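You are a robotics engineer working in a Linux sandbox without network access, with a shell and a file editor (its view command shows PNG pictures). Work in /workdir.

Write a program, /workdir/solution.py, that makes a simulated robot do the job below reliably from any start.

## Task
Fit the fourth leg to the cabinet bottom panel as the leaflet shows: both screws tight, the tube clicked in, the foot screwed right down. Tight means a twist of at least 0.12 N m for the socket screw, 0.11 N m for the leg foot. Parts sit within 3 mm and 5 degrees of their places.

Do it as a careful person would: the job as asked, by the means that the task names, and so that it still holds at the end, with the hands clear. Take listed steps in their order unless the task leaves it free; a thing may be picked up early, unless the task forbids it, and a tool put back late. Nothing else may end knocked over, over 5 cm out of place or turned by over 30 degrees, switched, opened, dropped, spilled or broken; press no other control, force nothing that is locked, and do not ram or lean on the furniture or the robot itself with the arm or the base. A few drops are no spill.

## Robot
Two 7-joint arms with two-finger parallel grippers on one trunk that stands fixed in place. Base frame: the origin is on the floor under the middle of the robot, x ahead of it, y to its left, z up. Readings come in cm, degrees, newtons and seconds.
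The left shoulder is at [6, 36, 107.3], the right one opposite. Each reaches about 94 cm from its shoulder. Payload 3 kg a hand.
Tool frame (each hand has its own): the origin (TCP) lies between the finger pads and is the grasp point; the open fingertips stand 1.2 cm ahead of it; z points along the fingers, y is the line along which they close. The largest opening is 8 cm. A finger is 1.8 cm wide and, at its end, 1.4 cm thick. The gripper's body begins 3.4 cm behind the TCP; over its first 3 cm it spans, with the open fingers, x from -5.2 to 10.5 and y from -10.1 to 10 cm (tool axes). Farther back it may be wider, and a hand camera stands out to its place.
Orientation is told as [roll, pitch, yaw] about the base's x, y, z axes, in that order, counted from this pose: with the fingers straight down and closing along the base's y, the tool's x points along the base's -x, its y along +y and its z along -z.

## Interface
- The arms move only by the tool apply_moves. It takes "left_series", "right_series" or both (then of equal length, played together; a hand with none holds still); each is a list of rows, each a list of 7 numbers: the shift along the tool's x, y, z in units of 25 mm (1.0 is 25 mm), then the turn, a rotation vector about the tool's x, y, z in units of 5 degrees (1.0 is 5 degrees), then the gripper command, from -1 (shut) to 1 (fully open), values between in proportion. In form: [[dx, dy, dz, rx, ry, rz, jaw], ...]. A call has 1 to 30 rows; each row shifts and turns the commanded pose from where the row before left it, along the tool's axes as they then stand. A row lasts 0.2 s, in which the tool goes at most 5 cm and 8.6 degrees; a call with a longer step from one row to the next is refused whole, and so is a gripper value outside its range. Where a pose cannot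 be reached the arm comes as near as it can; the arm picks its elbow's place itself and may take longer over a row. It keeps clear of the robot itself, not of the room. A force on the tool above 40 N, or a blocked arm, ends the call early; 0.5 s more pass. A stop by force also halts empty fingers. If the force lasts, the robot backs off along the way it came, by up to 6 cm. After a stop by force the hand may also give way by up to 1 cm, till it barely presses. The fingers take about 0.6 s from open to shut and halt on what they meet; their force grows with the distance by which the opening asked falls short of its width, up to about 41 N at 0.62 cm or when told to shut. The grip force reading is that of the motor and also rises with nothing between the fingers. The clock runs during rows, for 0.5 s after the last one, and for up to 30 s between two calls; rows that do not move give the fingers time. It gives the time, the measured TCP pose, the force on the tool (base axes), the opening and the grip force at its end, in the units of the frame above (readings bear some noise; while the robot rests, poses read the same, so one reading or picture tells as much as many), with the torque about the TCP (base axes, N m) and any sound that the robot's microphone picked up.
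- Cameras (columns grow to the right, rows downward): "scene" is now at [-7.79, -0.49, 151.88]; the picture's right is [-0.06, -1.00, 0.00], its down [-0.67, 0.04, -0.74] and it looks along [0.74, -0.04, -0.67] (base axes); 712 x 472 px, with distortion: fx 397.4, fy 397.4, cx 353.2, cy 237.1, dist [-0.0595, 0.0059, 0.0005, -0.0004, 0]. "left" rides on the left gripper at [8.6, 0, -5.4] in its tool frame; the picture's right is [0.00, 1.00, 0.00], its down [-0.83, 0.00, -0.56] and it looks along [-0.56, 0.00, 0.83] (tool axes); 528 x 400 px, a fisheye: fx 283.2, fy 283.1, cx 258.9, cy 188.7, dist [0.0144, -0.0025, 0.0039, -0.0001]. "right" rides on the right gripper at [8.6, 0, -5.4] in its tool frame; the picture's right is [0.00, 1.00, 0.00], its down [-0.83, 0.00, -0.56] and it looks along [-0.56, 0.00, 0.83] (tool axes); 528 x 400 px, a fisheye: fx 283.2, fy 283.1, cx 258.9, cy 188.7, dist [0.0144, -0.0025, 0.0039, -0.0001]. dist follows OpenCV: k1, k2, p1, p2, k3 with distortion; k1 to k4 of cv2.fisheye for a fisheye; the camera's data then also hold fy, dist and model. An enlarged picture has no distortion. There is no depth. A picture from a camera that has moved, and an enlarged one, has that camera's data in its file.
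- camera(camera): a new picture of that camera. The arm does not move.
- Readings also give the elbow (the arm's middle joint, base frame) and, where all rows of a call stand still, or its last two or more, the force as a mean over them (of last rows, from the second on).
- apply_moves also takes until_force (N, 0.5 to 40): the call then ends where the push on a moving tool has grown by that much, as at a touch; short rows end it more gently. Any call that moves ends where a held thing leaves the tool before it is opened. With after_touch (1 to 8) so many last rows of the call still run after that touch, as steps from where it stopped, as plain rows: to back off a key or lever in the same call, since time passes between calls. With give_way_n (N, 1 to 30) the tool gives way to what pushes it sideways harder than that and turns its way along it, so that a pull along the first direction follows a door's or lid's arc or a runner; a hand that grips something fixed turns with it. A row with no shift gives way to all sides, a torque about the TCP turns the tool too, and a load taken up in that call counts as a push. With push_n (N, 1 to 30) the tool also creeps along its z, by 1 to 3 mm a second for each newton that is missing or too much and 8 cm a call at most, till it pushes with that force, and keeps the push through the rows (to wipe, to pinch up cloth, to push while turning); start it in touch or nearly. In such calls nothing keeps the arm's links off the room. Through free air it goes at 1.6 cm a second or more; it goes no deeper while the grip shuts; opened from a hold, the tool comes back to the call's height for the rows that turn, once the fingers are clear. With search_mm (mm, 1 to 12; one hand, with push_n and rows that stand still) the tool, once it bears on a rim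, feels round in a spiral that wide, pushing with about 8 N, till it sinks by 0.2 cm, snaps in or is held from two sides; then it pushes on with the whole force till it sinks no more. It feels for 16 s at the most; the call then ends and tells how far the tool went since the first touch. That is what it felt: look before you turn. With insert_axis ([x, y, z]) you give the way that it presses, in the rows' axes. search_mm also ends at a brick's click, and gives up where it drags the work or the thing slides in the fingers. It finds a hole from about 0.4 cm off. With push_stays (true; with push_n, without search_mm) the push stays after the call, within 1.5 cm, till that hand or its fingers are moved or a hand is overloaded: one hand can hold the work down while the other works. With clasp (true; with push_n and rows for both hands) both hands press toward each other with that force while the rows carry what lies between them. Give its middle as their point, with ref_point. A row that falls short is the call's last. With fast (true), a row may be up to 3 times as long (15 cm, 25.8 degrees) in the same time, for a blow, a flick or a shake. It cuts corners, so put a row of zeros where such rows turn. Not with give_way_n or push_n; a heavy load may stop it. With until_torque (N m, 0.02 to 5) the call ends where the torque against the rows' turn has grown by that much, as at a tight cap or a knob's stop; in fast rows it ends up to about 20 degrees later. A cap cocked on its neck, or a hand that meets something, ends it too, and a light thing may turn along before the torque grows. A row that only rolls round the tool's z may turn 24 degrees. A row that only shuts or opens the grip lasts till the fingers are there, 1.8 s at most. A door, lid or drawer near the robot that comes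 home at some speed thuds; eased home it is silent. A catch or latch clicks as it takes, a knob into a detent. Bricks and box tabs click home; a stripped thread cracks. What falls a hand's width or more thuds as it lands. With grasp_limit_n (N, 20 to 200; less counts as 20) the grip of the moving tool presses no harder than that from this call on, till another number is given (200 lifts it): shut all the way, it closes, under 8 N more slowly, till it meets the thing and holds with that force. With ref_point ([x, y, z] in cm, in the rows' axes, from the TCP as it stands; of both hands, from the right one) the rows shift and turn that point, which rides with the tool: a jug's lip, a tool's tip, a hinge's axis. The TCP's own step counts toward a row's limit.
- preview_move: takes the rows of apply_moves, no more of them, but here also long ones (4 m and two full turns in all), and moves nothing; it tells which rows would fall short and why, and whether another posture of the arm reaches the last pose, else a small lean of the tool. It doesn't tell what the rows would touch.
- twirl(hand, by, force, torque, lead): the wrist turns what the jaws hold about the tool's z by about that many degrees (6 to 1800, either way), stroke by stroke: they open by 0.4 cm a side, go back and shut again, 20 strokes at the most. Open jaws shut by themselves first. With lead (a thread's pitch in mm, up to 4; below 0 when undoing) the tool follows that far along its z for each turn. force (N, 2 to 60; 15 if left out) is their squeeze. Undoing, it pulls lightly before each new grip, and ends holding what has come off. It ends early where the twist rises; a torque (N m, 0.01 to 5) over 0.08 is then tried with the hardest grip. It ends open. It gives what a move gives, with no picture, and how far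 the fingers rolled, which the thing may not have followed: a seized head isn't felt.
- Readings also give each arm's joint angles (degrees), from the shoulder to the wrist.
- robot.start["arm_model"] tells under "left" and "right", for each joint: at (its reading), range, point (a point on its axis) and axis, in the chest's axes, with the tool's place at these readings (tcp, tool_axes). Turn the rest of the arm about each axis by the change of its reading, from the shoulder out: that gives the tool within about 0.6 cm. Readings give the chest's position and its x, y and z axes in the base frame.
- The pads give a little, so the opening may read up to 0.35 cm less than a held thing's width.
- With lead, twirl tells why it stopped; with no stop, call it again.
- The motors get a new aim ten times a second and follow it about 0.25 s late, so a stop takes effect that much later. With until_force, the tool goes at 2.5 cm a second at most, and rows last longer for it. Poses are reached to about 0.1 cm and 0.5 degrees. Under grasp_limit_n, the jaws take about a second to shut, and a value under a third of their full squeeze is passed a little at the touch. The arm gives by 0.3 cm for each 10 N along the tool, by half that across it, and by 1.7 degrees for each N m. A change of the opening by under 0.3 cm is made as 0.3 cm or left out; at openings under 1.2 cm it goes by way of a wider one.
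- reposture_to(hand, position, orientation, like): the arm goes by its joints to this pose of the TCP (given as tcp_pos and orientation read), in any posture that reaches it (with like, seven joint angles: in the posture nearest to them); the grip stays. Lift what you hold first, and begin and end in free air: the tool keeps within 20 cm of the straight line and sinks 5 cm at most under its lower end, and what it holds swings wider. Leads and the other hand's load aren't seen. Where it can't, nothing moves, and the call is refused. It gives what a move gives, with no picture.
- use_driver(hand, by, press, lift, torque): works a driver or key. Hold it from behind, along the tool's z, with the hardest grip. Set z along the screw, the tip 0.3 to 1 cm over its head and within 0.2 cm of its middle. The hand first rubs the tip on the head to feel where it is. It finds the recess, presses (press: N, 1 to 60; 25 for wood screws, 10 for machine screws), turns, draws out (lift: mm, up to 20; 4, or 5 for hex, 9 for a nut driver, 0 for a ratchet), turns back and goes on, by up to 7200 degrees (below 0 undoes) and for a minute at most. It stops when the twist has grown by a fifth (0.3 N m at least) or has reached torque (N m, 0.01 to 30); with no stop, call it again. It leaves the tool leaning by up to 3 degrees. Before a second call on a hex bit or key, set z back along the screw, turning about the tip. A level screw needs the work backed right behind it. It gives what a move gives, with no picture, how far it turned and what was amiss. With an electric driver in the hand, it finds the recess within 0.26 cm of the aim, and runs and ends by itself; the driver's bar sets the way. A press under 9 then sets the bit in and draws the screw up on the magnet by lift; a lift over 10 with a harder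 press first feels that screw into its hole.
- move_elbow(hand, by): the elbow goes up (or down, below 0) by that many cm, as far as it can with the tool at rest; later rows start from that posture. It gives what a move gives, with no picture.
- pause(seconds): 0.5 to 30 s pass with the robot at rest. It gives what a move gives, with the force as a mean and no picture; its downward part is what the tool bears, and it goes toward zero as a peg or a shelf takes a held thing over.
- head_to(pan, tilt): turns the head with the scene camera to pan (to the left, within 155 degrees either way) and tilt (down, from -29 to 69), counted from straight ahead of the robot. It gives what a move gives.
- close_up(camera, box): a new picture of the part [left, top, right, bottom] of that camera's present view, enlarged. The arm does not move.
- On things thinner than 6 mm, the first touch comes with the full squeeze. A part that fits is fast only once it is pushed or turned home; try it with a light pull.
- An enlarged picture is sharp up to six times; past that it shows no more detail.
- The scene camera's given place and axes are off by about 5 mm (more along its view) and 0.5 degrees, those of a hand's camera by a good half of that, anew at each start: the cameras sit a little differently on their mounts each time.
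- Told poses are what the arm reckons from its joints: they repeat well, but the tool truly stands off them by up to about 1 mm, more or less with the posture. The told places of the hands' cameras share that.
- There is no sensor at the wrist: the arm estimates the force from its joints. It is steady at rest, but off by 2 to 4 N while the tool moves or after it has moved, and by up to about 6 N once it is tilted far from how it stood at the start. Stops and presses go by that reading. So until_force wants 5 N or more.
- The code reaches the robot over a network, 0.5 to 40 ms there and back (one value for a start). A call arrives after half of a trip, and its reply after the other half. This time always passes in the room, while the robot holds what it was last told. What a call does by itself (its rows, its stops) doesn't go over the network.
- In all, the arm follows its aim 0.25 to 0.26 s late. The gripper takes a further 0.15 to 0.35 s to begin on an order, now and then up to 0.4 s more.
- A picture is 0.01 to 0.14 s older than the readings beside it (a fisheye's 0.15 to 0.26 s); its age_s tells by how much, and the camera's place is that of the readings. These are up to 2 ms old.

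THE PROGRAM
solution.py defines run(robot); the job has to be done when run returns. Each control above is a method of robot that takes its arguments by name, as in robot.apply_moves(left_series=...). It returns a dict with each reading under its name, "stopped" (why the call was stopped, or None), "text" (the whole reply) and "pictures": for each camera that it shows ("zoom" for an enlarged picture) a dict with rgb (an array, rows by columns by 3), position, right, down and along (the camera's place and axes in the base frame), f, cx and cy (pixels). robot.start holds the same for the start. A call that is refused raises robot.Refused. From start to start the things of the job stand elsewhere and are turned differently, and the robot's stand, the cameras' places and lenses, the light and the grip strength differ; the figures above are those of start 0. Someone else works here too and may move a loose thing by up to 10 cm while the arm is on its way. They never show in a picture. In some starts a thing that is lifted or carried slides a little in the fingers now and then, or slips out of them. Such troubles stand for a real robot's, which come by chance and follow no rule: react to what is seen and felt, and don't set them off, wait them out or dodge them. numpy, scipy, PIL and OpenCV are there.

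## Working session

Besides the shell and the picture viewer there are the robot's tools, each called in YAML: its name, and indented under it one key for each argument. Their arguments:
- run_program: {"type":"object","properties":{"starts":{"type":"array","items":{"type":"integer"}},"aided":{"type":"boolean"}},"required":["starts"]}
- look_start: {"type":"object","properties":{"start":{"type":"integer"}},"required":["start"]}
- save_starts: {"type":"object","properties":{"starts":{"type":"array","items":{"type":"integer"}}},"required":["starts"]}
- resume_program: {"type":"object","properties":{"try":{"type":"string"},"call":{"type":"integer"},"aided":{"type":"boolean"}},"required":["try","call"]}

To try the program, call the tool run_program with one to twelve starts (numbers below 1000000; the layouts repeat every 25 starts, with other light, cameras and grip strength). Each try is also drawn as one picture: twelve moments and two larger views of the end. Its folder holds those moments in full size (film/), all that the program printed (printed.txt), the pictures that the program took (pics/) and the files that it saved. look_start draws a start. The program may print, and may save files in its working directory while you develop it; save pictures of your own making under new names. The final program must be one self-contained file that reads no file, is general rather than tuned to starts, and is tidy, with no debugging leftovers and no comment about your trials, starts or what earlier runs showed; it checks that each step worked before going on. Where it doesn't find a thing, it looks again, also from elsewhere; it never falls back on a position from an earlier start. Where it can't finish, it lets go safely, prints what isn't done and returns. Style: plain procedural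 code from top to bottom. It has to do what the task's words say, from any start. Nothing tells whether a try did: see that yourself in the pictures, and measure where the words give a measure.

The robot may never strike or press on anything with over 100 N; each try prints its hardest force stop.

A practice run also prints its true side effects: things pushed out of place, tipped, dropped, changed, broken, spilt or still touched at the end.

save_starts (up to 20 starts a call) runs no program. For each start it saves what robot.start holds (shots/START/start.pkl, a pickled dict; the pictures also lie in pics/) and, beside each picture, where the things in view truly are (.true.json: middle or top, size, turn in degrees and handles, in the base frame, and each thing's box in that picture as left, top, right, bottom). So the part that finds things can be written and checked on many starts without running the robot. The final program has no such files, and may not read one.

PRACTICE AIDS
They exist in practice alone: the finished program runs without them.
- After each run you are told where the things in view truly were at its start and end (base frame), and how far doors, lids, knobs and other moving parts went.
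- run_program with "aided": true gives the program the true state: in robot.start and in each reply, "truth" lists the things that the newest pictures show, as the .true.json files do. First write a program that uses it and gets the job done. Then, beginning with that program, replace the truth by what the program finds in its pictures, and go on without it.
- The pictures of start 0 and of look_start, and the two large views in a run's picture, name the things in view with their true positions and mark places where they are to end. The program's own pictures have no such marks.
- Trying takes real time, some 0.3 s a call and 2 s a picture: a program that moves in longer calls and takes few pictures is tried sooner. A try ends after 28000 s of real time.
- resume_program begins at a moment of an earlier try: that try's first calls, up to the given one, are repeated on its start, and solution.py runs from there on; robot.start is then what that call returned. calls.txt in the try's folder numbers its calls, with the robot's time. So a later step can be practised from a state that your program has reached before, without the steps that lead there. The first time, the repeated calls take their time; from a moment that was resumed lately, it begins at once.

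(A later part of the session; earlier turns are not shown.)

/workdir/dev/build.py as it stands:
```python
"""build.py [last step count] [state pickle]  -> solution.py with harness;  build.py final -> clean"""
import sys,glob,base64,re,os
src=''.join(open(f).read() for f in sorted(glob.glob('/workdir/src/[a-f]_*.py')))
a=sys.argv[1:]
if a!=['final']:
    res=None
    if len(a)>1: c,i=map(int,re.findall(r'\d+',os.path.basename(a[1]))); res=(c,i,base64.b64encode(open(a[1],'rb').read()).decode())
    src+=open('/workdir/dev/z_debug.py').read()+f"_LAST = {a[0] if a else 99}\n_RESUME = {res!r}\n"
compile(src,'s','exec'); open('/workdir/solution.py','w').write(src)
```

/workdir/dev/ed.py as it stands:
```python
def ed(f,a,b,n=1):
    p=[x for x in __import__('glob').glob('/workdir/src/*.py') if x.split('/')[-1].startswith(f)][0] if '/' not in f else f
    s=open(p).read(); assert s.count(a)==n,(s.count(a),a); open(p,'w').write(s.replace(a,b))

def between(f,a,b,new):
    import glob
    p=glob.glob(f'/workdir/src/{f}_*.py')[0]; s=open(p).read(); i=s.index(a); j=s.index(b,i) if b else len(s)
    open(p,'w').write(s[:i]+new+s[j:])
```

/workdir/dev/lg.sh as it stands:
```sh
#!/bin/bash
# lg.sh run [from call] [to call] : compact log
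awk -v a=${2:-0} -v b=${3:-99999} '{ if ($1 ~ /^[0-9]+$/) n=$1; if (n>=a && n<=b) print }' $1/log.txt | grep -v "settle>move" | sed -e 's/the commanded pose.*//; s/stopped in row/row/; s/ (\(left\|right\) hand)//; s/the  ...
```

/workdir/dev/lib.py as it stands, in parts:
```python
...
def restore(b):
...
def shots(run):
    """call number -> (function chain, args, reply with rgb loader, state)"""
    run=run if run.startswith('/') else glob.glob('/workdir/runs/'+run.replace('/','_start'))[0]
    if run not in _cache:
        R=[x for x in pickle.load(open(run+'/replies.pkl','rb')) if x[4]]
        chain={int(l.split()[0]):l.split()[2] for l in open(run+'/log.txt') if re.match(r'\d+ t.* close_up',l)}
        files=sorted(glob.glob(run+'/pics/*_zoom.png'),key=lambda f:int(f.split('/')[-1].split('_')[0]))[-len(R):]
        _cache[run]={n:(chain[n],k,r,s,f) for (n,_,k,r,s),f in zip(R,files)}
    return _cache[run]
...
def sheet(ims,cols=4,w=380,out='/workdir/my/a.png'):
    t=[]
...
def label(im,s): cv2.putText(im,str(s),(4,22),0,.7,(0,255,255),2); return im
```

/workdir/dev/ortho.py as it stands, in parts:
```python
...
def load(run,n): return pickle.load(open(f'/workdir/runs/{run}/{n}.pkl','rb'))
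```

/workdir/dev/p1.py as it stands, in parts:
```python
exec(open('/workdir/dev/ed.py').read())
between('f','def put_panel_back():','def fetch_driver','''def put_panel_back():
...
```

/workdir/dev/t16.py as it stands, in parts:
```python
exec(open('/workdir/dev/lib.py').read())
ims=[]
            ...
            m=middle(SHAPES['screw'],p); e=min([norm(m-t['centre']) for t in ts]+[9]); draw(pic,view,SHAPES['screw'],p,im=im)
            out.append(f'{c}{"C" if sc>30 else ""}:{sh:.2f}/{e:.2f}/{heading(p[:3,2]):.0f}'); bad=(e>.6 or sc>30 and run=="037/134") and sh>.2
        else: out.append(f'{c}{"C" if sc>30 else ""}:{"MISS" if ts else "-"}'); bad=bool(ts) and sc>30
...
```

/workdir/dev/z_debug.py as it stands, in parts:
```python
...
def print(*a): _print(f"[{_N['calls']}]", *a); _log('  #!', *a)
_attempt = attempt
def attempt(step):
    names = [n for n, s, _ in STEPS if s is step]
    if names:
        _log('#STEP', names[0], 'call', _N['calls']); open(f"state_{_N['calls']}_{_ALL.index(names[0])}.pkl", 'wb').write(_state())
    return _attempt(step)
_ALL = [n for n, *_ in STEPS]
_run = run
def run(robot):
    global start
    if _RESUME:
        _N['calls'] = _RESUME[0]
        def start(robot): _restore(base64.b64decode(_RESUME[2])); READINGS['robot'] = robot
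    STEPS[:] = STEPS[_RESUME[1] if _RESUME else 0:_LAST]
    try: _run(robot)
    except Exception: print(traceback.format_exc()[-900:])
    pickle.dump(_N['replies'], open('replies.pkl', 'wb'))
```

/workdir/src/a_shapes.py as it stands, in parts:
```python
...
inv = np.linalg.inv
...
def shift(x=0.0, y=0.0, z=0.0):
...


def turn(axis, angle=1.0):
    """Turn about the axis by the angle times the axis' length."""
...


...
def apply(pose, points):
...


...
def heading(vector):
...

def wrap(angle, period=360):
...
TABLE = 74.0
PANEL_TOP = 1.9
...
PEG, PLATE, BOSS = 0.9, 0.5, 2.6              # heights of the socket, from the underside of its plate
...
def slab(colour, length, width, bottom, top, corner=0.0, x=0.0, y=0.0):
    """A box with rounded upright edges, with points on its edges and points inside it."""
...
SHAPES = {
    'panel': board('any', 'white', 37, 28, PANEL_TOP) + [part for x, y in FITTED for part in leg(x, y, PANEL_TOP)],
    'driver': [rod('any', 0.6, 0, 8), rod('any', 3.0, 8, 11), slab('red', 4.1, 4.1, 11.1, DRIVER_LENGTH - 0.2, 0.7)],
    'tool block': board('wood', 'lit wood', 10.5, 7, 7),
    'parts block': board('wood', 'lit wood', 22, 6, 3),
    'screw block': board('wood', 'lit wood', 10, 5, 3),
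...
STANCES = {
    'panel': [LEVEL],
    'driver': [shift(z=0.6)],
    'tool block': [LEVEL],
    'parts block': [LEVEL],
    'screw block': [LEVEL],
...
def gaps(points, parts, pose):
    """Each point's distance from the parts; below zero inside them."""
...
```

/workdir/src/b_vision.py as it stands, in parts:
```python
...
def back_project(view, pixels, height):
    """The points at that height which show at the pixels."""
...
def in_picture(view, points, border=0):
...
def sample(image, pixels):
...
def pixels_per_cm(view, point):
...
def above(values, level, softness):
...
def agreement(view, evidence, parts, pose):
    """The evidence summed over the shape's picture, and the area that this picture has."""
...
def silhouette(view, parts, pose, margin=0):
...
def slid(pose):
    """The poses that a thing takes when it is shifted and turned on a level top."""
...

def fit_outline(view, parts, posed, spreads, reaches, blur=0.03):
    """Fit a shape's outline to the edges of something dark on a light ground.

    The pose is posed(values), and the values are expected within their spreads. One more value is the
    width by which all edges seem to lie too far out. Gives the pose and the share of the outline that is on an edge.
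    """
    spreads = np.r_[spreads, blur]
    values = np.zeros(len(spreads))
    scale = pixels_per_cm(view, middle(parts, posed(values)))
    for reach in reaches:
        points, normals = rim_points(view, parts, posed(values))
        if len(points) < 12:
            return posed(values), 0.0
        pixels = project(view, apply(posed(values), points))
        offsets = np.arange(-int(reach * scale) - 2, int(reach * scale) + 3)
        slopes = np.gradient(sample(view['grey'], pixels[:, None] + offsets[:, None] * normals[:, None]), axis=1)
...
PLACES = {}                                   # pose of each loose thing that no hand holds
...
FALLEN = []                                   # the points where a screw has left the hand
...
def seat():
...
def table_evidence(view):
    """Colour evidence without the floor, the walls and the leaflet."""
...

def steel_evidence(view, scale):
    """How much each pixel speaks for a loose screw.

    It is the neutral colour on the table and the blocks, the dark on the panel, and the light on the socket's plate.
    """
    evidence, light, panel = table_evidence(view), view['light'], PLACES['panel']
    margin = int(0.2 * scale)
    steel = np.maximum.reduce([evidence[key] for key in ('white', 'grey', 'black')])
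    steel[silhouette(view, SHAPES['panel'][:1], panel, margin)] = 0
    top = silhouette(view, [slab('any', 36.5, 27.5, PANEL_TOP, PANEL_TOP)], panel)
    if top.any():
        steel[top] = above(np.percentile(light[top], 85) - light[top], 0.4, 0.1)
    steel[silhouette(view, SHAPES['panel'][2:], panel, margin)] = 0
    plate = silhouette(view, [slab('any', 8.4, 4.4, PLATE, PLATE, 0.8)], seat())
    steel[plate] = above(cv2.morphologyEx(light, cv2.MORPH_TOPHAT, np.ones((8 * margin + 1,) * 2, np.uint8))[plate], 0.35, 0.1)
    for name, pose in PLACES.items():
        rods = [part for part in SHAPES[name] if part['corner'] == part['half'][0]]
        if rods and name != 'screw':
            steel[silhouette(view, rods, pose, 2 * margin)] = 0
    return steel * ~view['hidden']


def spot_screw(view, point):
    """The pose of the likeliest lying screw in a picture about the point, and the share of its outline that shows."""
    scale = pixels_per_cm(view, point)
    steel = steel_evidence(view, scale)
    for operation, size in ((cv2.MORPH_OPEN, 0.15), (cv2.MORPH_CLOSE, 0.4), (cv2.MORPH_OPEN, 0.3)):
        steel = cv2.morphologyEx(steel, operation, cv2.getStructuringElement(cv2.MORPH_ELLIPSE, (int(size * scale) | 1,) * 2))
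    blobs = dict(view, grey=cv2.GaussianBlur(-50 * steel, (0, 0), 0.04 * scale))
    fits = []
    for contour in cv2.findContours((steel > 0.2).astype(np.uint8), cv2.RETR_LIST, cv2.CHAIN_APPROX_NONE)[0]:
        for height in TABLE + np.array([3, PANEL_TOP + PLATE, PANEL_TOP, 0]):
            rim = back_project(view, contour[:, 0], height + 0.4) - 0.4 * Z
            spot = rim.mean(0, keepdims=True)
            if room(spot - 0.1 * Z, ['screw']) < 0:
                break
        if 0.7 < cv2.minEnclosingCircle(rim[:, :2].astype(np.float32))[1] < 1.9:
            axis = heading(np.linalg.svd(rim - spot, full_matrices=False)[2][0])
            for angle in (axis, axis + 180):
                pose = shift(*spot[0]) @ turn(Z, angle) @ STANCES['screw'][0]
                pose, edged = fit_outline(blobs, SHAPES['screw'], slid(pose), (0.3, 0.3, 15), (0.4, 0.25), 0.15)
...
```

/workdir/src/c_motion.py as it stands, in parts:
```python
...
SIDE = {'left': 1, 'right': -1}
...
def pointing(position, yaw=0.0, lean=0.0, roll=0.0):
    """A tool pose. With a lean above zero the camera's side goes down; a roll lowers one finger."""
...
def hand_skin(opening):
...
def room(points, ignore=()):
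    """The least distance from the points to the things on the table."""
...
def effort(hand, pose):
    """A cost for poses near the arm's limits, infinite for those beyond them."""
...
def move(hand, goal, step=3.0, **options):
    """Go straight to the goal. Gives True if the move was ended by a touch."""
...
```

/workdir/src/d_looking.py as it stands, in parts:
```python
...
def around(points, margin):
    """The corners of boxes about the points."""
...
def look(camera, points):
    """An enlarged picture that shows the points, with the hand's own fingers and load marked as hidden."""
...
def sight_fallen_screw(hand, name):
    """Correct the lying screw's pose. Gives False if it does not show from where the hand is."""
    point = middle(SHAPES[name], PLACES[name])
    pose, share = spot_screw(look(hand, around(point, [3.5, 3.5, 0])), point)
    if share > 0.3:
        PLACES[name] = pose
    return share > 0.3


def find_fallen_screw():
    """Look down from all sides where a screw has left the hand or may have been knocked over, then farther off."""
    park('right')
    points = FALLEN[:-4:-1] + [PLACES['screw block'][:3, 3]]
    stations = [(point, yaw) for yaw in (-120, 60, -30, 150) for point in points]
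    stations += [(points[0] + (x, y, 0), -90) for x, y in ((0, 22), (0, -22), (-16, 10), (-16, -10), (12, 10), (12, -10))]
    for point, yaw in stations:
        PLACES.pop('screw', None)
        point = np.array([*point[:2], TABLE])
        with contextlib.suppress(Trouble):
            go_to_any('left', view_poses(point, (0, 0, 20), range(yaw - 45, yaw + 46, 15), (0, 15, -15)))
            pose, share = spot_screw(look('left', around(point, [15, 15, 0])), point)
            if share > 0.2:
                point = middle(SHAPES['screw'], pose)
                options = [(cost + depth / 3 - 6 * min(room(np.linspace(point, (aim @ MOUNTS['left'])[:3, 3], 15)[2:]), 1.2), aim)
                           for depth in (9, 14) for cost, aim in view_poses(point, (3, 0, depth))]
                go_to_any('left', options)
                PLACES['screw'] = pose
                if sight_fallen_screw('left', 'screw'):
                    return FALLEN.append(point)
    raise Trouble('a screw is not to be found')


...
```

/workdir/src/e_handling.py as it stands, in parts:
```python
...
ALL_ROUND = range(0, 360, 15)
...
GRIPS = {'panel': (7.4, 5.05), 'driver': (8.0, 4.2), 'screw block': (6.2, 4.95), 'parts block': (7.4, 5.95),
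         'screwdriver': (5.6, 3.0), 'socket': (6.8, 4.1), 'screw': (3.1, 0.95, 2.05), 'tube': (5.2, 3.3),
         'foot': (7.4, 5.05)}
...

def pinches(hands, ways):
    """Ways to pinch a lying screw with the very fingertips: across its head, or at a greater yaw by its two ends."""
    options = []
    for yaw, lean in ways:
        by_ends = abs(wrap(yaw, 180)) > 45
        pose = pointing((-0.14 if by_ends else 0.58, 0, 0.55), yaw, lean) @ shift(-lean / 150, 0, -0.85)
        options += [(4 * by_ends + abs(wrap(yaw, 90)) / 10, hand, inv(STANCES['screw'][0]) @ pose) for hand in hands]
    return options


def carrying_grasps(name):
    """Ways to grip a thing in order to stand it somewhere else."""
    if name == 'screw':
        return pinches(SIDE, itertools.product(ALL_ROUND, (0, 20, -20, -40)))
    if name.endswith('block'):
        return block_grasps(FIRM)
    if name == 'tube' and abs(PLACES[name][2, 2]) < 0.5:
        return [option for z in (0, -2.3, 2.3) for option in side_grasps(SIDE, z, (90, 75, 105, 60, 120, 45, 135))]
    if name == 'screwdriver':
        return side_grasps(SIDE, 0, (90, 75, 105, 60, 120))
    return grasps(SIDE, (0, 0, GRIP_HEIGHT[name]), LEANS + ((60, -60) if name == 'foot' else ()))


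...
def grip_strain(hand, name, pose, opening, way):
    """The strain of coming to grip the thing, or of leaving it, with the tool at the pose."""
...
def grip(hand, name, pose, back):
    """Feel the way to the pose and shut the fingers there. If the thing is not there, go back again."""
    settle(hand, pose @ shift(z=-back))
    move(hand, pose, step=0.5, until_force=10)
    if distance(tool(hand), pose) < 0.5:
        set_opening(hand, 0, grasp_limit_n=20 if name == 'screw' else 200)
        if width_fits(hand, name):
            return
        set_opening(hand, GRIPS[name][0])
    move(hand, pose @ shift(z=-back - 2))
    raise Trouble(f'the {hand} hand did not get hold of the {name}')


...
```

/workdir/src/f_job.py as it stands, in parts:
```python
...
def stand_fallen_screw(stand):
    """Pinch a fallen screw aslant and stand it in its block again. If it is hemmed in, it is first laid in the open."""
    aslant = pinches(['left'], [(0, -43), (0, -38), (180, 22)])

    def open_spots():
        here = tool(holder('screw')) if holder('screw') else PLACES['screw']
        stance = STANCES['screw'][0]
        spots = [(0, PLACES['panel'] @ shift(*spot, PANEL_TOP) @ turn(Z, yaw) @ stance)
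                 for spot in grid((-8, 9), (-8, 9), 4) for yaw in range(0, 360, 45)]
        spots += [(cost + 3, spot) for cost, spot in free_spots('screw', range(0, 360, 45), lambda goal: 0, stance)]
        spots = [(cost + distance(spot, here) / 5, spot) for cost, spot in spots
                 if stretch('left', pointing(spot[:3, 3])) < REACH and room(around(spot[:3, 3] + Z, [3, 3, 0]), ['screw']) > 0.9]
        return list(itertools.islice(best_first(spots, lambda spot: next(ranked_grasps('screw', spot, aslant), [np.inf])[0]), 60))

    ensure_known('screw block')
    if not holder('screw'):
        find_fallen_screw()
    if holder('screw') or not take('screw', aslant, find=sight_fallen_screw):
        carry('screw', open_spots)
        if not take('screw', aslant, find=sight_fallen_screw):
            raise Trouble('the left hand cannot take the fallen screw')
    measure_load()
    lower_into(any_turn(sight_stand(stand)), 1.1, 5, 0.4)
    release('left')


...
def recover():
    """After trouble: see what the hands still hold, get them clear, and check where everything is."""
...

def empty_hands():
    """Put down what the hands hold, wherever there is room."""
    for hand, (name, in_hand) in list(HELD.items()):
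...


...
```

View /workdir/my/a.png

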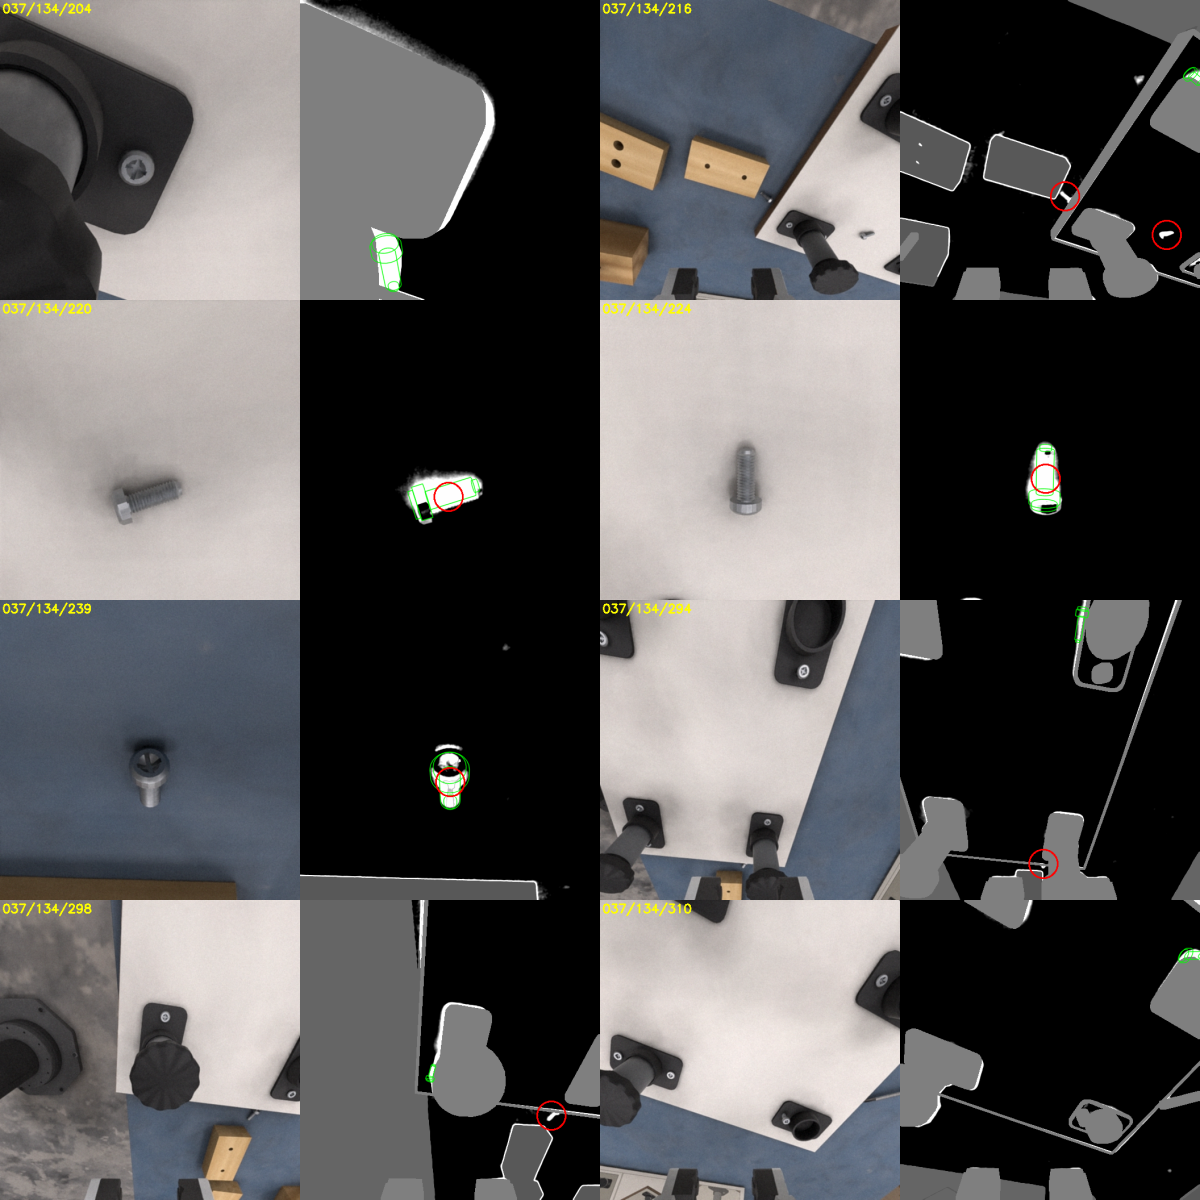

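```bash
cd /workdir && python3 - <<'E'
exec(open('/workdir/dev/ed.py').read())
between('b', 'def steel_evidence(view, scale):', None, '''def steel_evidence(view, scale):
    """How much each pixel speaks for a loose screw.

    That is the neutral colour on the table and the blocks, the grey on the panel, and the light on the socket's plate.
    """
    evidence, light = table_evidence(view), view['light']
    steel = np.maximum.reduce([evidence[key] for key in ('white', 'grey', 'black')])
    steel[silhouette(view, SHAPES['panel'][:1], PLACES['panel'], int(0.2 * scale))] = 0
    top = silhouette(view, [slab('any', 36.5, 27.5, PANEL_TOP, PANEL_TOP)], PLACES['panel'])
    if top.any():
        shade = np.percentile(light[top], 85) - light[top]
        steel[top] = np.minimum(above(shade, 0.4, 0.1), -above(shade, 1.12, 0.1))
    plate = silhouette(view, [slab('any', 8.4, 4.4, PLATE, PLATE, 0.8)], seat())
    sheen = cv2.morphologyEx(light, cv2.MORPH_TOPHAT, np.ones((int(1.6 * scale),) * 2, np.uint8))
    steel[plate] = above(sheen[plate], 0.35, 0.1)
    for operation, size in ((cv2.MORPH_OPEN, 0.22), (cv2.MORPH_CLOSE, 0.4), (cv2.MORPH_OPEN, 0.3)):
        steel = cv2.morphologyEx(steel, operation, cv2.getStructuringElement(cv2.MORPH_ELLIPSE, (int(size * scale) | 1,) * 2))
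    return steel * ~view['hidden']


def spot_screw(view, point):
    """The pose of the likeliest lying screw in a picture about the point, and a score of its likeness."""
    scale = pixels_per_cm(view, point)
    steel = steel_evidence(view, scale)
    blobs = dict(view, grey=cv2.GaussianBlur(-50 * steel, (0, 0), 0.04 * scale))
    known = view['hidden'].copy()
    for name, pose in PLACES.items():
        rods = [part for part in SHAPES[name] if part['corner'] == part['half'][0]]
        if rods and name != 'screw':
            known |= silhouette(view, rods, pose, int(0.4 * scale))
    fits = []
    for contour in cv2.findContours((steel > 0.2).astype(np.uint8), cv2.RETR_LIST, cv2.CHAIN_APPROX_NONE)[0]:
        for height in (3, PANEL_TOP + PLATE, PANEL_TOP, 0):
            rim = back_project(view, contour[:, 0], TABLE + height + 0.4) - 0.4 * Z
            spot = rim.mean(0)
            if room(np.array([spot - 0.1 * Z]), ['screw']) < 0:
                break
        radius = cv2.minEnclosingCircle(rim[:, :2].astype(np.float32))[1]
        if 0.7 < radius < 1.9 and in_picture(view, rim + 0.4 * Z, 3).all() and sample(known, contour[:, 0]).mean() < 0.6:
            axis = heading(np.linalg.svd(rim - spot, full_matrices=False)[2][0])
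            for angle in (axis, axis + 180):
                pose, edged = fit_outline(view if height == PANEL_TOP else blobs, SHAPES['screw'],
                                          slid(shift(*spot) @ turn(Z, angle) @ STANCES['screw'][0]), (0.3, 0.3, 15), (0.4, 0.25))
                fits.append((pose, edged * np.divide(*agreement(view, {'steel': steel / 2 + 0.5}, SHAPES['screw'], pose))))
    return max(fits, key=lambda fit: fit[1], default=(None, 0))


''')
ed('b', "def fit_outline(view, parts, posed, spreads, reaches, blur=0.03):", "def fit_outline(view, parts, posed, spreads, reaches):")
ed('b', "    spreads = np.r_[spreads, blur]\n", "    spreads = np.r_[spreads, 0.03]\n")
E
sed -i 's/bad=(e>.6 or sc>30 and run=="037\/134") and sh>.2/bad=e>.6 and sh>.2/' dev/t16.py
python3 dev/t16.py 037/134:0:22 037/131:0:16 037/132:0:20  035/123:0:9 035/124:0:9 035/127:0:9 035/128:0:9
```

```text
037/134 160:0.41/0.29/-62 164:0.43/0.06/-58 168:0.52/0.08/68 172C:- 184:0.03/9.00/-92 188:0.40/0.30/120 192:0.36/0.14/-60 196:0.53/0.11/71 200:0.00/7.59/-23 204C:- 208:0.36/0.12/-58 212:0.52/0.12/68 216:0.22/0.54/113 220C:0.43/0.05/-60 224C:0.35/0.04/-58 239C:0.35/0.11/-179 294:0.00/9.00/82 298:0.03/9.00/81 302:0.00/9.00/82 306:0.49/0.22/71 310:0.03/9.00/-99 314:0.00/9.00/-9
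037/131 126:0.00/9.00/-136 130:0.24/0.59/106 134:0.00/9.00/-92 138:0.00/8.30/-94 142:0.00/9.00/-91 146:0.00/8.34/-95 150:0.00/0.40/-99 154C:- 158:0.49/0.09/-78 162:0.00/9.00/-92 166:0.19/7.24/86 170:0.19/9.00/-83 174:0.00/9.00/-86 178:0.00/9.00/-170 182:0.00/9.00/-83 194:0.03/9.00/-10
037/132 120:0.43/0.42/-175 124C:0.59/0.11/-173 128C:0.49/0.07/-171 186:0.21/9.00/90 190:0.00/9.00/-93 194C:- 198:0.21/9.00/-1 202:0.74/0.04/-28 206:0.08/9.00/-6 210:0.02/9.00/-8 214:0.51/0.20/-28 218:0.53/0.25/-25 222:0.10/9.00/-4 226:0.24/9.00/-1 230:0.49/0.21/-29 234:0.48/0.22/-27 238:0.15/9.00/81 242:0.00/0.39/139 246:0.35/0.28/158 250:0.03/9.00/170
035/123 129:0.50/0.35/-52 133C:0.44/0.12/-54 146:0.58/0.38/-56 150C:0.46/0.11/-53
035/124 120:0.51/0.38/-163 124C:0.30/0.36/18 153:0.52/0.19/-157 157C:0.33/0.33/60
035/127 126:0.00/5.35/93 130C:MISS 161:0.68/0.07/169 165C:0.44/0.11/173
035/128 121:0.44/0.23/-3 125C:0.53/0.18/-12 138:0.51/0.37/163 142C:0.59/0.13/-11
```

```bash
cd /workdir && python3 - <<'E'
exec(open('/workdir/dev/ed.py').read())
between('b', "                pose, edged = fit_outline(view if", "    return max(fits", '''                pose, shares = shift(*spot) @ turn(Z, angle) @ STANCES['screw'][0], []
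                for image, reaches in [(blobs, (0.4, 0.25)), (view, (0.2, 0.1))][:1 + (height == PANEL_TOP)]:
                    pose, share = fit_outline(image, SHAPES['screw'], slid(pose), (0.3, 0.3, 15), reaches)
                    shares.append(share)
                covered = np.divide(*agreement(view, {'steel': steel / 2 + 0.5}, SHAPES['screw'], pose))
                fits.append((pose, shares[-1] * covered))
''')
E
python3 dev/t16.py 037/134:0:22 037/131:0:16 037/132:0:20  035/123:0:9 035/124:0:9 035/127:0:9 035/128:0:9 | tr ' ' '\n' | grep -v ":0.[01]" | tr '\n' ' '
```

```text
037/134 160:0.37/0.28/-61 164:0.50/0.06/-59 168:0.52/0.08/68 172C:- 188:0.26/0.29/120 192:0.47/0.06/-60 196:0.53/0.11/71 204C:- 208:0.39/0.26/-58 212:0.52/0.12/68 220C:0.48/0.05/-61 224C:0.48/0.05/-57 239C:0.35/0.11/-179 306:0.49/0.22/71 037/131 130:0.24/0.59/106 154C:- 158:0.49/0.09/-78 037/132 120:0.44/0.27/-168 124C:0.59/0.11/-173 128C:0.50/0.06/-172 186:0.21/9.00/90 194C:- 198:0.21/9.00/-1 202:0.74/0.04/-28 214:0.51/0.20/-28 218:0.53/0.25/-25 226:0.24/9.00/-1 230:0.49/0.21/-29 234:0.48/0.22/-27 246:0.35/0.28/158 035/123 129:0.54/0.33/-55 133C:0.28/0.06/-50 146:0.52/0.39/-55 150C:0.45/0.10/-53 035/124 120:0.43/0.28/-155 124C:0.56/0.08/-157 153:0.58/0.19/-158 157C:0.34/0.30/58 035/127 130C:MISS 161:0.41/0.20/168 165C:0.51/0.03/172 035/128 121:0.51/0.35/-3 125C:0.64/0.18/-12 138:0.36/0.53/167 142C:0.56/0.11/-13 
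```

```bash
cd /workdir && W=200 dev/lg.sh runs/037_start132 134 180 | grep -v "# seen\|close_up\|# outline\|# seat" | cut -c1-190; W=200 dev/lg.sh runs/037_start134 224 275 | grep -v "# seen\|close_up\|# outline\|# seat"| cut -c1-190
```

```text
134 t141 take>grip>set_opening L [74.94 30.68 77.42] [ 0 38 -171] F[-3 -2 3] w0.97 j[ 6 -110 8 -67]
135 t142 stand_fallen_screw>take>move L [74.93 30.67 81.34] [ 0 38 -171] F[-2 -1 2] w0.97 j[ 5 -102 7 -75]
137 t144 show_load>go_to_any>travel L [80.79 33.89 80.36] [ 0 0 -150] F[-3 -1 2] w0.97 j[ 30 -32 57 -134]
 # load [0.99 0.02 2.3 ] [-0.68 -0. -0.74] screw err [-0.04 0. 0.13] tilt 42.5/42 yaw 52.4
141 t148 sight_stand>go_to_any>travel L [70.25 0.63 85.95] [ 0 0 -150] F[0 1 1] w0.97 j[ 35 -32 59 -105]
145 t153 lower_into>go_over>travel L [75. 4.37 81.22] [ 0 -43 -60] F[-2 -2 3] w0.97 j[ 41 3 4 -60]
148 t156 stand_fallen_screw>lower_into>move L [75.07 4.37 78.71] [ 0 -42 -60] F[0 0 4] w0.97 j[ 40 2 4 -62] |stopped: row 9: TOUCH; 
149 t158 stand_fallen_screw>release>set_opening L [75.07 4.35 78.71] [ 0 -42 -60] F[0 0 3] w1.87 j[ 40 2 4 -62]
150 t159 stand_fallen_screw>release>move L [72.93 7.84 83.14] [ 0 -43 -60] F[-1 -2 2] w1.87 j[ 44 3 3 -62]
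152 t161 take_screw>take>travel L [75.45 3.62 88.71] [ 0 0 -114] F[-1 0 0] w3.08 j[ 27 -25 65 -78]
 # screw screw err [-0.1 -0.03 0.05] tilt 0.0/0 yaw -9.5
156 t164 take_screw>take>travel L [75.46 3.59 88.61] [ 0 0 -114] F[0 0 2] w3.08 j[ 27 -25 65 -78]
159 t167 take>grip>move L [75.38 3.68 78.66] [ 0 0 -114] F[0 0 2] w3.08 j[ 24 -27 57 -77]
160 t169 take>grip>set_opening L [75.4 3.69 78.67] [ 0 0 -114] F[ 0 -1 1] w0.97 j[ 24 -27 57 -77]
161 t170 take_screw>take>move L [75.36 3.7 82.64] [ 0 0 -114] F[-1 0 2] w0.97 j[ 25 -26 59 -78]
163 t172 sight_seat>go_to_any>travel L [70.92 18.65 86.84] [ 0 0 -120] F[0 0 2] w0.97 j[ 29 -24 49 -91]
167 t175 show_load>go_to_any>travel L [83.04 36.62 80.45] [ 0 0 -90] F[-1 0 2] w0.97 j[ 18 -19 58 -83]
 # load [-0.04 0.1 2.41] [ 0.01 -0.03 -1. ] screw err [-0.01 0.07 0.02] tilt 1.3/3 yaw -10.0
171 t177 lower_into>go_over>travel L [73.57 26.35 80.64] [ -1 0 -94] F[1 0 1] w0.97 j[ 22 -22 46 -73]
173 t180 set_screws>lower_into>move L [73.56 26.33 78.26] [ -1 0 -94] F[-1 1 2] w0.97 j[ 21 -23 45 -73] |stopped: row 7: TOUCH; 
174 t181 set_screws>feel_screw>set_opening L [73.56 26.33 78.27] [ -1 0 -94] F[-1 0 2] w2.18 j[ 21 -23 45 -73]
175 t182 set_screws>feel_screw>move L [73.63 26.26 78.29] [ 0 0 -94] F[-1 1 3] w2.18 j[ 21 -23 43 -72]
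176 t184 set_screws>feel_screw>set_opening L [73.59 26.27 78.27] [ 0 0 -94] F[0 0 2] w0.97 j[ 21 -23 43 -72]
177 t185 set_screws>feel_screw>set_opening L [73.59 26.27 78.28] [ 0 0 -94] F[0 1 1] w2.18 j[ 21 -23 43 -72]
178 t186 set_screws>feel_screw>move L [73.62 26.38 84.29] [ 0 0 -94] F[0 0 1] w2.18 j[ 23 -21 47 -74]
 # felt True
180 t188 take_screw>take>travel L [77.35 8.14 88.63] [ 0 0 -114] F[-1 0 1] w3.08 j[ 26 -24 65 -82]
 # spot (array([75.33, 28.23, 76.14]), np.float64(-60.12004555182009), 'screw err [-0.05 0.04 0.02] tilt 80.0/80 yaw -56.1') [([75.9, 27.3, 76.3], 80), ([74.4, 8.9, 74.4], 80)]
226 t290 lift>take>travel L [76.2 26.67 87.29] [ 0 0 -60] F[-1 1 1] w3.08 j[ 1 -1 51 -52]
228 t293 take>grip>move L [76.21 26.8 77.36] [ 0 0 -60] F[-1 0 0] w3.08 j[ 1 -1 43 -52]
229 t295 take>grip>set_opening L [76.22 26.81 77.37] [ 0 0 -60] F[-1 0 0] w0.97 j[ 1 -1 43 -52]
230 t296 lift>take>move L [76.17 26.71 81.21] [ 0 0 -60] F[1 0 1] w0.97 j[ 1 -2 46 -51]
232 t302 set_down>go_over>travel L [62.45 3.81 77.51] [ 0 0 -180] F[-1 1 0] w0.97 j[ 21 -24 38 -135]
233 t303 carry>set_down>move L [62.39 3.75 75.57] [ 0 0 180] F[0 0 1] w0.97 j[ 20 -25 36 -135] |stopped: row 7: TOUCH; 
234 t304 set_down>release>set_opening L [62.39 3.75 75.57] [ 0 0 180] F[0 0 1] w1.87 j[ 20 -25 36 -135]
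235 t306 set_down>release>move L [62.43 3.78 81.57] [ 0 0 180] F[-1 1 -1] w1.87 j[ 23 -23 41 -136]
237 t312 stand_fallen_screw>take>travel L [58.47 3.65 84.61] [ 0 -22 0] F[1 1 1] w3.08 j[-28 2 9 37]
 # spot False [([63.0, 3.8, 74.4], 80), ([74.4, 8.9, 74.4], 80)]
241 t314 stand_fallen_screw>take>travel L [58.53 3.72 84.67] [ 0 -22 0] F[0 0 1] w3.08 j[-29 2 10 37]
243 t317 take>grip>move L [62.3 3.73 75.47] [ 0 -22 0] F[1 1 2] w3.08 j[-20 5 4 35]
244 t319 take>grip>set_opening L [62.29 3.73 75.47] [ 0 -22 0] F[2 1 1] w0.97 j[-20 5 4 35]
245 t320 stand_fallen_screw>take>move L [62.25 3.75 79.42] [ 0 -22 0] F[2 0 0] w0.97 j[-22 4 7 34]
247 t323 show_load>go_to_any>travel L [68.52 30.73 79.88] [ 0 0 -30] F[1 2 1] w0.97 j[-12 12 35 -33]
 # load [-1.35 0.03 1.89] [ 0.85 -0. -0.52] screw err [ 0.2 -0.1 -0.09] tilt 58.5/57 yaw -27.7
251 t328 sight_stand>go_to_any>travel L [69.37 -6.64 85.96] [ 0 0 -105] F[1 0 1] w0.97 j[ 5 -4 60 -69]
255 t331 lower_into>go_over>travel L [70.45 -1.58 80.97] [ 0 59 -130] F[ 0 -1 0] w0.97 j[-20 -46 64 -58]
257 t334 stand_fallen_screw>lower_into>move L [70.46 -1.56 78.4 ] [ 0 58 -130] F[0 1 1] w0.97 j[-20 -46 64 -58] |stopped: row 10: TOUCH; 
258 t335 stand_fallen_screw>release>set_opening L [70.46 -1.56 78.4 ] [ 0 58 -130] F[0 1 1] w1.87 j[-20 -46 64 -58]
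259 t336 stand_fallen_screw>release>move L [67.15 -5.43 81.54] [ 0 58 -130] F[1 0 0] w1.87 j[-18 -45 69 -58]
261 t340 take_screw>take>travel L [71.01 -1.02 88.62] [ 0 0 -93] F[0 1 1] w3.08 j[ 3 -3 58 -62]
 # screw screw err [-0.06 -0.06 0.05] tilt 0.0/0 yaw 21.1
265 t342 take_screw>take>travel L [71.12 -0.84 88.78] [ 0 0 -93] F[0 1 2] w3.08 j[ 3 -2 59 -62]
267 t345 take>grip>move L [71.08 -0.83 78.68] [ 0 0 -93] F[0 1 2] w3.08 j[ 3 -3 51 -62]
268 t347 take>grip>set_opening L [71.08 -0.84 78.69] [ 0 0 -93] F[0 1 1] w0.97 j[ 3 -3 51 -62]
269 t348 take_screw>take>move L [71.03 -0.85 82.68] [ 0 0 -93] F[-1 2 1] w0.97 j[ 3 -3 53 -62]
271 t352 sight_seat>go_to_any>travel L [80.9 35.52 87.04] [ 0 0 -90] F[ 0 1 -1] w0.97 j[ -1 1 57 -90]
275 t355 show_load>go_to_any>travel L [70.33 31.8 80.35] [ 0 0 -90] F[0 0 1] w0.97 j[ -2 2 37 -88]
```

```bash
cd /workdir && python3 - <<'E'
exec(open('/workdir/dev/ed.py').read())
between('b', "                pose, shares = shift(*spot)", "    return max(fits", '''                pose = shift(*spot) @ turn(Z, angle) @ STANCES['screw'][0]
                pose, edged = fit_outline(blobs, SHAPES['screw'], slid(pose), (0.3, 0.3, 15), (0.4, 0.25))
                if height == PANEL_TOP:
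                    pose, edged = fit_outline(view, SHAPES['screw'], slid(pose), (0.3, 0.3, 15), (0.2, 0.1))
                fits.append((pose, edged * np.divide(*agreement(view, {'steel': steel / 2 + 0.5}, SHAPES['screw'], pose))))
''')
ed('d', """    pose, share = spot_screw(look(hand, around(point, [3.5, 3.5, 0])), point)
    if share > 0.3:
        PLACES[name] = pose
    return share > 0.3
""", """    pose, likeness = spot_screw(look(hand, around(point, [3.5, 3.5, 0])), point)
    if likeness > 0.22:
        PLACES[name] = pose
    return likeness > 0.22
""")
ed('d', """            pose, share = spot_screw(look('left', around(point, [15, 15, 0])), point)
            if share > 0.2:
""", """            pose, likeness = spot_screw(look('left', around(point, [15, 15, 0])), point)
            if likeness > 0.2:
""")
ed('d', "                    return FALLEN.append(point)\n", "                    FALLEN.append(point)\n                    return\n")
ed('e', "shift(-lean / 150, 0, -0.85)", "shift(-lean / 110, 0, -0.88)")
ed('e', """    move(hand, pose, step=0.5, until_force=10)
""", """    if not move(hand, pose @ shift(z=-0.5 * (name == 'screw')), step=0.5, until_force=10) and name == 'screw':
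        move(hand, pose, step=0.07, until_force=5)
""")
between('f', 'def attempt(step):', 'def empty_hands', '''def attempt(step):
    """Do a step; after trouble, try it again from what is then seen. Gives True if it is done."""
    troubles = []
    while len(troubles) < 16 and all(troubles.count(text) < 4 or 'slipped' in text for text in troubles):
        try:
            if troubles:
                recover()
            step()
            return True
        except Trouble as trouble:
            troubles.append(str(trouble))
            print('Trouble:', trouble)
    return False


''')
E
cat > dev/mkstate.py <<'E'
"""mkstate.py run call stepindex -> state file at the last close_up at or before call"""
import sys,pickle,glob
run=glob.glob('/workdir/runs/'+sys.argv[1].replace('/','_start'))[0]
n,s=[(x[0],x[4]) for x in pickle.load(open(run+'/replies.pkl','rb')) if x[4] and x[0]<=int(sys.argv[2])][-1]
f=f'{run}/state_{n}_{sys.argv[3]}.pkl'; open(f,'wb').write(s); print(f)
E
python3 dev/build.py 5 $(python3 dev/mkstate.py 037/134 294 4); ls runs/037_start134/*.pkl
```

```text
runs/037_start134/replies.pkl
runs/037_start134/state_11_1.pkl
runs/037_start134/state_294_4.pkl
runs/037_start134/state_2_0.pkl
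runs/037_start134/state_40_2.pkl
runs/037_start134/state_56_3.pkl
runs/037_start134/state_81_4.pkl
```

resume_program:
  try: "037_start134"
  call: 294
  aided: true

```text
start 134: the program ran to its end; ended at 471 s after 74 calls; force stops 0; side effects: none; picture: runs/038_start134/film.png
truly, at the start (base frame, cm): cabinet bottom panel middle [82.6, 17.6, 80.1], turned 82.0 degrees; leg socket middle [72.5, -11.8, 77.8], turned -100.0 degrees; socket screw middle [81.1, -7.4, 77.2], turned 87.0 degrees; socket screw middle [80.8, -12.4, 77.2], turned 87.0 degrees; leg tube middle [77.9, -22.0, 75.7], turned -53.0 degrees; leg foot middle [60.4, -17.6, 76.0], turned 50.0 degrees; cross screwdriver middle [60.9, 28.4, 75.5], turned -98.0 degrees; leg parts block middle [71.4, -17.7, 75.5], turned -100.0 degrees
truly, at the end (base frame, cm): cabinet bottom panel middle [70.2, 29.9, 80.1], turned 82.0 degrees; leg socket middle [80.7, 40.7, 76.7], turned -98.0 degrees; socket screw middle [80.3, 37.4, 76.9], turned -118.0 degrees; socket screw middle [74.4, 8.9, 74.4], turned 149.0 degrees; leg tube middle [77.9, -22.0, 75.7], turned -53.0 degrees; leg foot middle [60.4, -17.6, 76.0], turned 50.0 degrees; cross screwdriver middle [69.9, 57.7, 75.5], turned -55.0 degrees
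truly, parts that move: way bar (green end pushed in: it drives in; red: o slides from -5 (shut) to 5 (open) mm: 5 at the start, 5 to 5 on the way, 5 at the end; electric cross screwdriver shaft turns from 0 (shut) to 360 (open) degrees: 0 at the start, 0 to 0 on the way, 0 at the end
[318] Trouble: no hand can move the screw
[334] Trouble: no hand can move the screw
[350] Trouble: no hand can move the screw
[366] Trouble: no hand can move the screw
[368] Not done: stand the screws in their holes
```

```bash
cd /workdir && grep "# spot" runs/038_start134/log.txt | head -4 | cut -c1-150; cat > dev/t18.py <<'E'
exec(open('/workdir/dev/lib.py').read())
run=glob.glob('/workdir/runs/'+sys.argv[1].replace('/','_start'))[0]
R=[x for x in pickle.load(open(run+'/replies.pkl','rb')) if x[4] and x[0]<=int(sys.argv[2])]
restore(R[-1][4]); print(R[-1][0],{k:(v[:3,3],round(heading(v[:3,0]))) for k,v in PLACES.items()})
p=PLACES['screw']; out=[]
for (yaw,lean) in itertools.product(ALL_ROUND,(0,20,-20,-40)):
    c,h,g=pinches(['left'],[(yaw,lean)])[0]; pose=p@g
    pts=apply(shift(z=.6)@pose,hand_skin(3.1))
    cl={n:gaps(pts,SHAPES[n],PLACES[n]).min() for n in PLACES if n!='screw'}; n=min(cl,key=cl.get)
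    out.append((cl[n],yaw,lean,n,effort(h,pose),grip_strain(h,'screw',pose,3.1,10)))
for o in sorted(out)[::-1][:8]: print(o)
E
python3 dev/t18.py 038/134 318
```

```text
  # spot 0.0 [([80.3, 37.4, 76.9], 0), ([74.4, 8.9, 74.4], 80)]
  # spot 0.0 [([80.3, 37.4, 76.9], 0), ([74.4, 8.9, 74.4], 80)]
  # spot 0.05 [79.48 36.4  76.64] 163 screw err [-1.81 -0.7  -0.08] tilt 80.0/0 yaw -78.7 [([80.3, 37.4, 76.9], 0), ([74.4, 8.9, 74.4], 80)]
  # spot 0.58 [74.1   8.15 74.24] 70 screw err [0.05 0.22 0.02] tilt 80.0/80 yaw -78.8 [([80.3, 37.4, 76.9], 0), ([74.4, 8.9, 74.4], 80)]
318 {'driver': (array([ 89.13, -14.4 ,  74.6 ]), 82), 'tool block': (array([ 89.93, -14.22,  74.  ]), 89), 'parts block': (array([ 71.56, -17.73,  74.  ]), 80), 'foot': (array([ 63.51, -18.53,  78.1 ]), 175), 'tube': (array([ 77.97, -21.94,  75.7 ]), 39), 'screwdriver': (array([67.03, 61.72, 75.5 ]), 124), 'panel': (array([70.41, 29.75, 74.  ]), 82), 'screw block': (array([71.19,  1.66, 74.  ]), 87), 'screw': (array([74.1 ,  8.15, 74.24]), 70)}
(np.float64(-0.4232972871275571), 15, 0, 'panel', inf, np.float64(inf))
(np.float64(-0.43148469297975467), 15, 20, 'panel', inf, np.float64(inf))
(np.float64(-0.4534692688043491), 210, -40, 'panel', inf, np.float64(inf))
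(np.float64(-0.5063628672056382), 195, -20, 'panel', 0.0, np.float64(inf))
(np.float64(-0.6684937732308014), 0, 0, 'panel', np.float64(1.4019789494694104), np.float64(inf))
(np.float64(-0.7729253531965057), 225, -40, 'panel', inf, np.float64(inf))
(np.float64(-0.7815062267691957), 345, 0, 'panel', np.float64(0.40197894946941043), np.float64(inf))
(np.float64(-0.7815062267691957), 330, 0, 'panel', 0.0, np.float64(inf))
```

```bash
cd /workdir && python3 - <<'E'
exec(open('/workdir/dev/ed.py').read())
between('e', 'def pinches(hands, ways):', "    if name.endswith('block'):", '''def pinches(hands, spots, yaws, leans):
    """Ways to pinch a lying screw with the very fingertips. The spots have a cost and a place over the ground."""
    return [(cost + abs(wrap(yaw, 90)) / 10, hand,
             inv(STANCES['screw'][0]) @ pointing((x, y, 0.55), yaw, lean) @ shift(-lean / 110, 0, -0.88))
            for hand in hands for cost, x, y in spots for yaw in yaws for lean in leans]


def carrying_grasps(name):
    """Ways to grip a thing in order to stand it somewhere else."""
    if name == 'screw':
        leans = (0, 12, 25, -20, -40)
        across = pinches(SIDE, [(0, 0.58, 0), (1, -0.3, 0), (2, 1.2, 0), (3, -1, 0)],
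                         [yaw for yaw in ALL_ROUND if abs(wrap(yaw, 180)) <= 30], leans)
        by_the_ends = pinches(SIDE, [(4, -0.14, 0), (8, -0.14, 0.55), (8, -0.14, -0.55)], (75, 90, 105, -75, -90, -105), leans)
        return across + by_the_ends
''')
ed('e', "'screw': (3.1, 0.95, 2.05)", "'screw': (3.1, 0.85, 2.05)")
ed('f', "aslant = pinches(['left'], [(0, -43), (0, -38), (180, 22)])", "aslant = pinches(['left'], [(0, 0.58, 0)], [0], (-43, -38)) + pinches(['left'], [(0, 0.58, 0)], [180], [22])")
E
python3 dev/build.py 5 runs/037_start134/state_294_4.pkl
```

```text
(no output)
```

resume_program:
  try: "037_start134"
  call: 294
  aided: true

```text
start 134: the program ran to its end; ended at 598 s after 165 calls; force stops 0; side effects: none; picture: runs/039_start134/film.png
truly, at the start (base frame, cm): cabinet bottom panel middle [82.6, 17.6, 80.1], turned 82.0 degrees; leg socket middle [72.5, -11.8, 77.8], turned -100.0 degrees; socket screw middle [81.1, -7.4, 77.2], turned 87.0 degrees; socket screw middle [80.8, -12.4, 77.2], turned 87.0 degrees; leg tube middle [77.9, -22.0, 75.7], turned -53.0 degrees; leg foot middle [60.4, -17.6, 76.0], turned 50.0 degrees; cross screwdriver middle [60.9, 28.4, 75.5], turned -98.0 degrees; leg parts block middle [71.4, -17.7, 75.5], turned -100.0 degrees
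truly, at the end (base frame, cm): cabinet bottom panel middle [70.2, 29.9, 80.1], turned 82.0 degrees; leg socket middle [80.7, 40.7, 76.7], turned -98.0 degrees; socket screw middle [80.3, 37.4, 76.9], turned -118.0 degrees; socket screw middle [73.9, 9.2, 74.4], turned -1.0 degrees; leg tube middle [77.9, -22.0, 75.7], turned -53.0 degrees; leg foot middle [60.4, -17.6, 76.0], turned 50.0 degrees; cross screwdriver middle [69.9, 57.7, 75.5], turned -55.0 degrees
truly, parts that move: way bar (green end pushed in: it drives in; red: o slides from -5 (shut) to 5 (open) mm: 5 at the start, 5 to 5 on the way, 5 at the end; electric cross screwdriver shaft turns from 0 (shut) to 360 (open) degrees: 0 at the start, 0 to 0 on the way, 0 at the end
[333] Trouble: the right hand did not get hold of the screw
[363] Trouble: the right hand did not get hold of the screw
[391] Trouble: the left hand did not get hold of the screw
[427] Trouble: the right hand did not get hold of the screw
[457] Trouble: the right hand did not get hold of the screw
[459] Not done: stand the screws in their holes
```

```bash
cd /workdir && W=200 dev/lg.sh runs/039_start134 314 392 | grep  "grip\|# spot 0.[3-9]\|#!" | cut -c1-170; python3 dev/t16.py 039/134:5:8 >/dev/null; python3 - <<'E'
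exec(open('/workdir/dev/lib.py').read())
S=shots('039/134'); cs=[c for c in S if 'sight_fallen' in S[c][0]][:8]; print(cs)
sheet([label(cv2.convertScaleAbs(cv2.imread(S[c][4]),alpha=1.3),f'{c} {S[c][1]["camera"]}') for c in cs],4,260)
E
```

```text
 # spot 0.51 [74.04 8.03 74.24] 70 screw err [-0. 0.1 0.02] tilt 80.0/80 yaw -79.4 [([80.3, 37.4, 76.9], 0), ([74.4, 8.9, 74.4], 80)]
 # spot 0.46 [74.05 7.89 74.24] 67 screw err [ 0.06 -0.06 0.02] tilt 80.0/80 yaw -82.2 [([80.3, 37.4, 76.9], 0), ([74.4, 8.9, 74.4], 80)]
329 t413 take>grip>move R [74.2 7.95 75.85] [ 0 -12 67] F[0 1 0] w3.08 j[ 5 3 46 -39]
330 t415 take>grip>move R [74.24 8.03 75.48] [ 0 -12 67] F[-1 1 -1] w3.08 j[ 5 3 46 -38]
331 t417 take>grip>set_opening R [74.21 7.99 75.46] [ 0 -12 67] F[ 0 0 -1] w0.34 j[ 5 3 46 -38]
332 t418 take>grip>set_opening R [74.21 7.99 75.46] [ 0 -12 67] F[ 0 0 -1] w3.15 j[ 5 3 46 -38]
333 t419 take>grip>move R [73.8 6.99 80.3 ] [ 0 -12 67] F[ 0 -1 0] w3.15 j[ 6 3 46 -39]
 #! Trouble: the right hand did not get hold of the screw
 # spot 0.55 [74.08 7.94 74.24] 67 screw err [-0.02 -0.1 0.02] tilt 80.0/80 yaw -80.7 [([80.3, 37.4, 76.9], 0), ([74.5, 9.0, 74.4], 80)]
359 t457 take>grip>move R [74.1 7.9 75.91] [ 0 -12 67] F[ 1 1 -1] w3.15 j[ 6 2 46 -39]
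360 t459 take>grip>move R [74.17 7.97 75.44] [ 0 -12 67] F[-1 0 0] w3.15 j[ 6 2 46 -39]
361 t462 take>grip>set_opening R [74.17 7.96 75.43] [ 0 -12 67] F[-1 0 0] w0.36 j[ 6 2 46 -39]
362 t463 take>grip>set_opening R [74.17 7.96 75.44] [ 0 -12 67] F[0 0 0] w3.06 j[ 6 2 46 -39]
363 t464 take>grip>move R [73.66 7.04 80.34] [ 0 -12 67] F[0 0 0] w3.06 j[ 6 2 45 -39]
 #! Trouble: the right hand did not get hold of the screw
 # spot 0.54 [74.09 7.94 74.24] 66 screw err [ 0.01 -0.11 0.02] tilt 80.0/80 yaw -81.0 [([80.3, 37.4, 76.9], 0), ([74.5, 9.0, 74.4], 80)]
 # spot 0.31 [74.06 8.11 74.24] 67 screw err [-0.03 0.06 0.02] tilt 80.0/80 yaw -80.1 [([80.3, 37.4, 76.9], 0), ([74.5, 9.0, 74.4], 80)]
387 t493 take>grip>move L [74.12 8.29 75.88] [ 0 0 67] F[0 0 1] w3.08 j[-34 39 54 71]
388 t495 take>grip>move L [74.16 8.31 75.46] [ 0 0 67] F[-1 0 1] w3.08 j[-34 40 53 71]
389 t497 take>grip>set_opening L [74.16 8.31 75.46] [ 0 0 67] F[-1 0 1] w0.36 j[-34 40 53 71]
390 t498 take>grip>set_opening L [74.16 8.31 75.46] [ 0 0 67] F[-1 0 1] w3.06 j[-34 40 53 71]
391 t499 take>grip>move L [74.07 8.22 80.35] [ 0 0 67] F[0 1 0] w3.06 j[-35 38 56 71]
 #! Trouble: the left hand did not get hold of the screw
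[318, 324, 349, 355, 379, 383, 408, 412]
```

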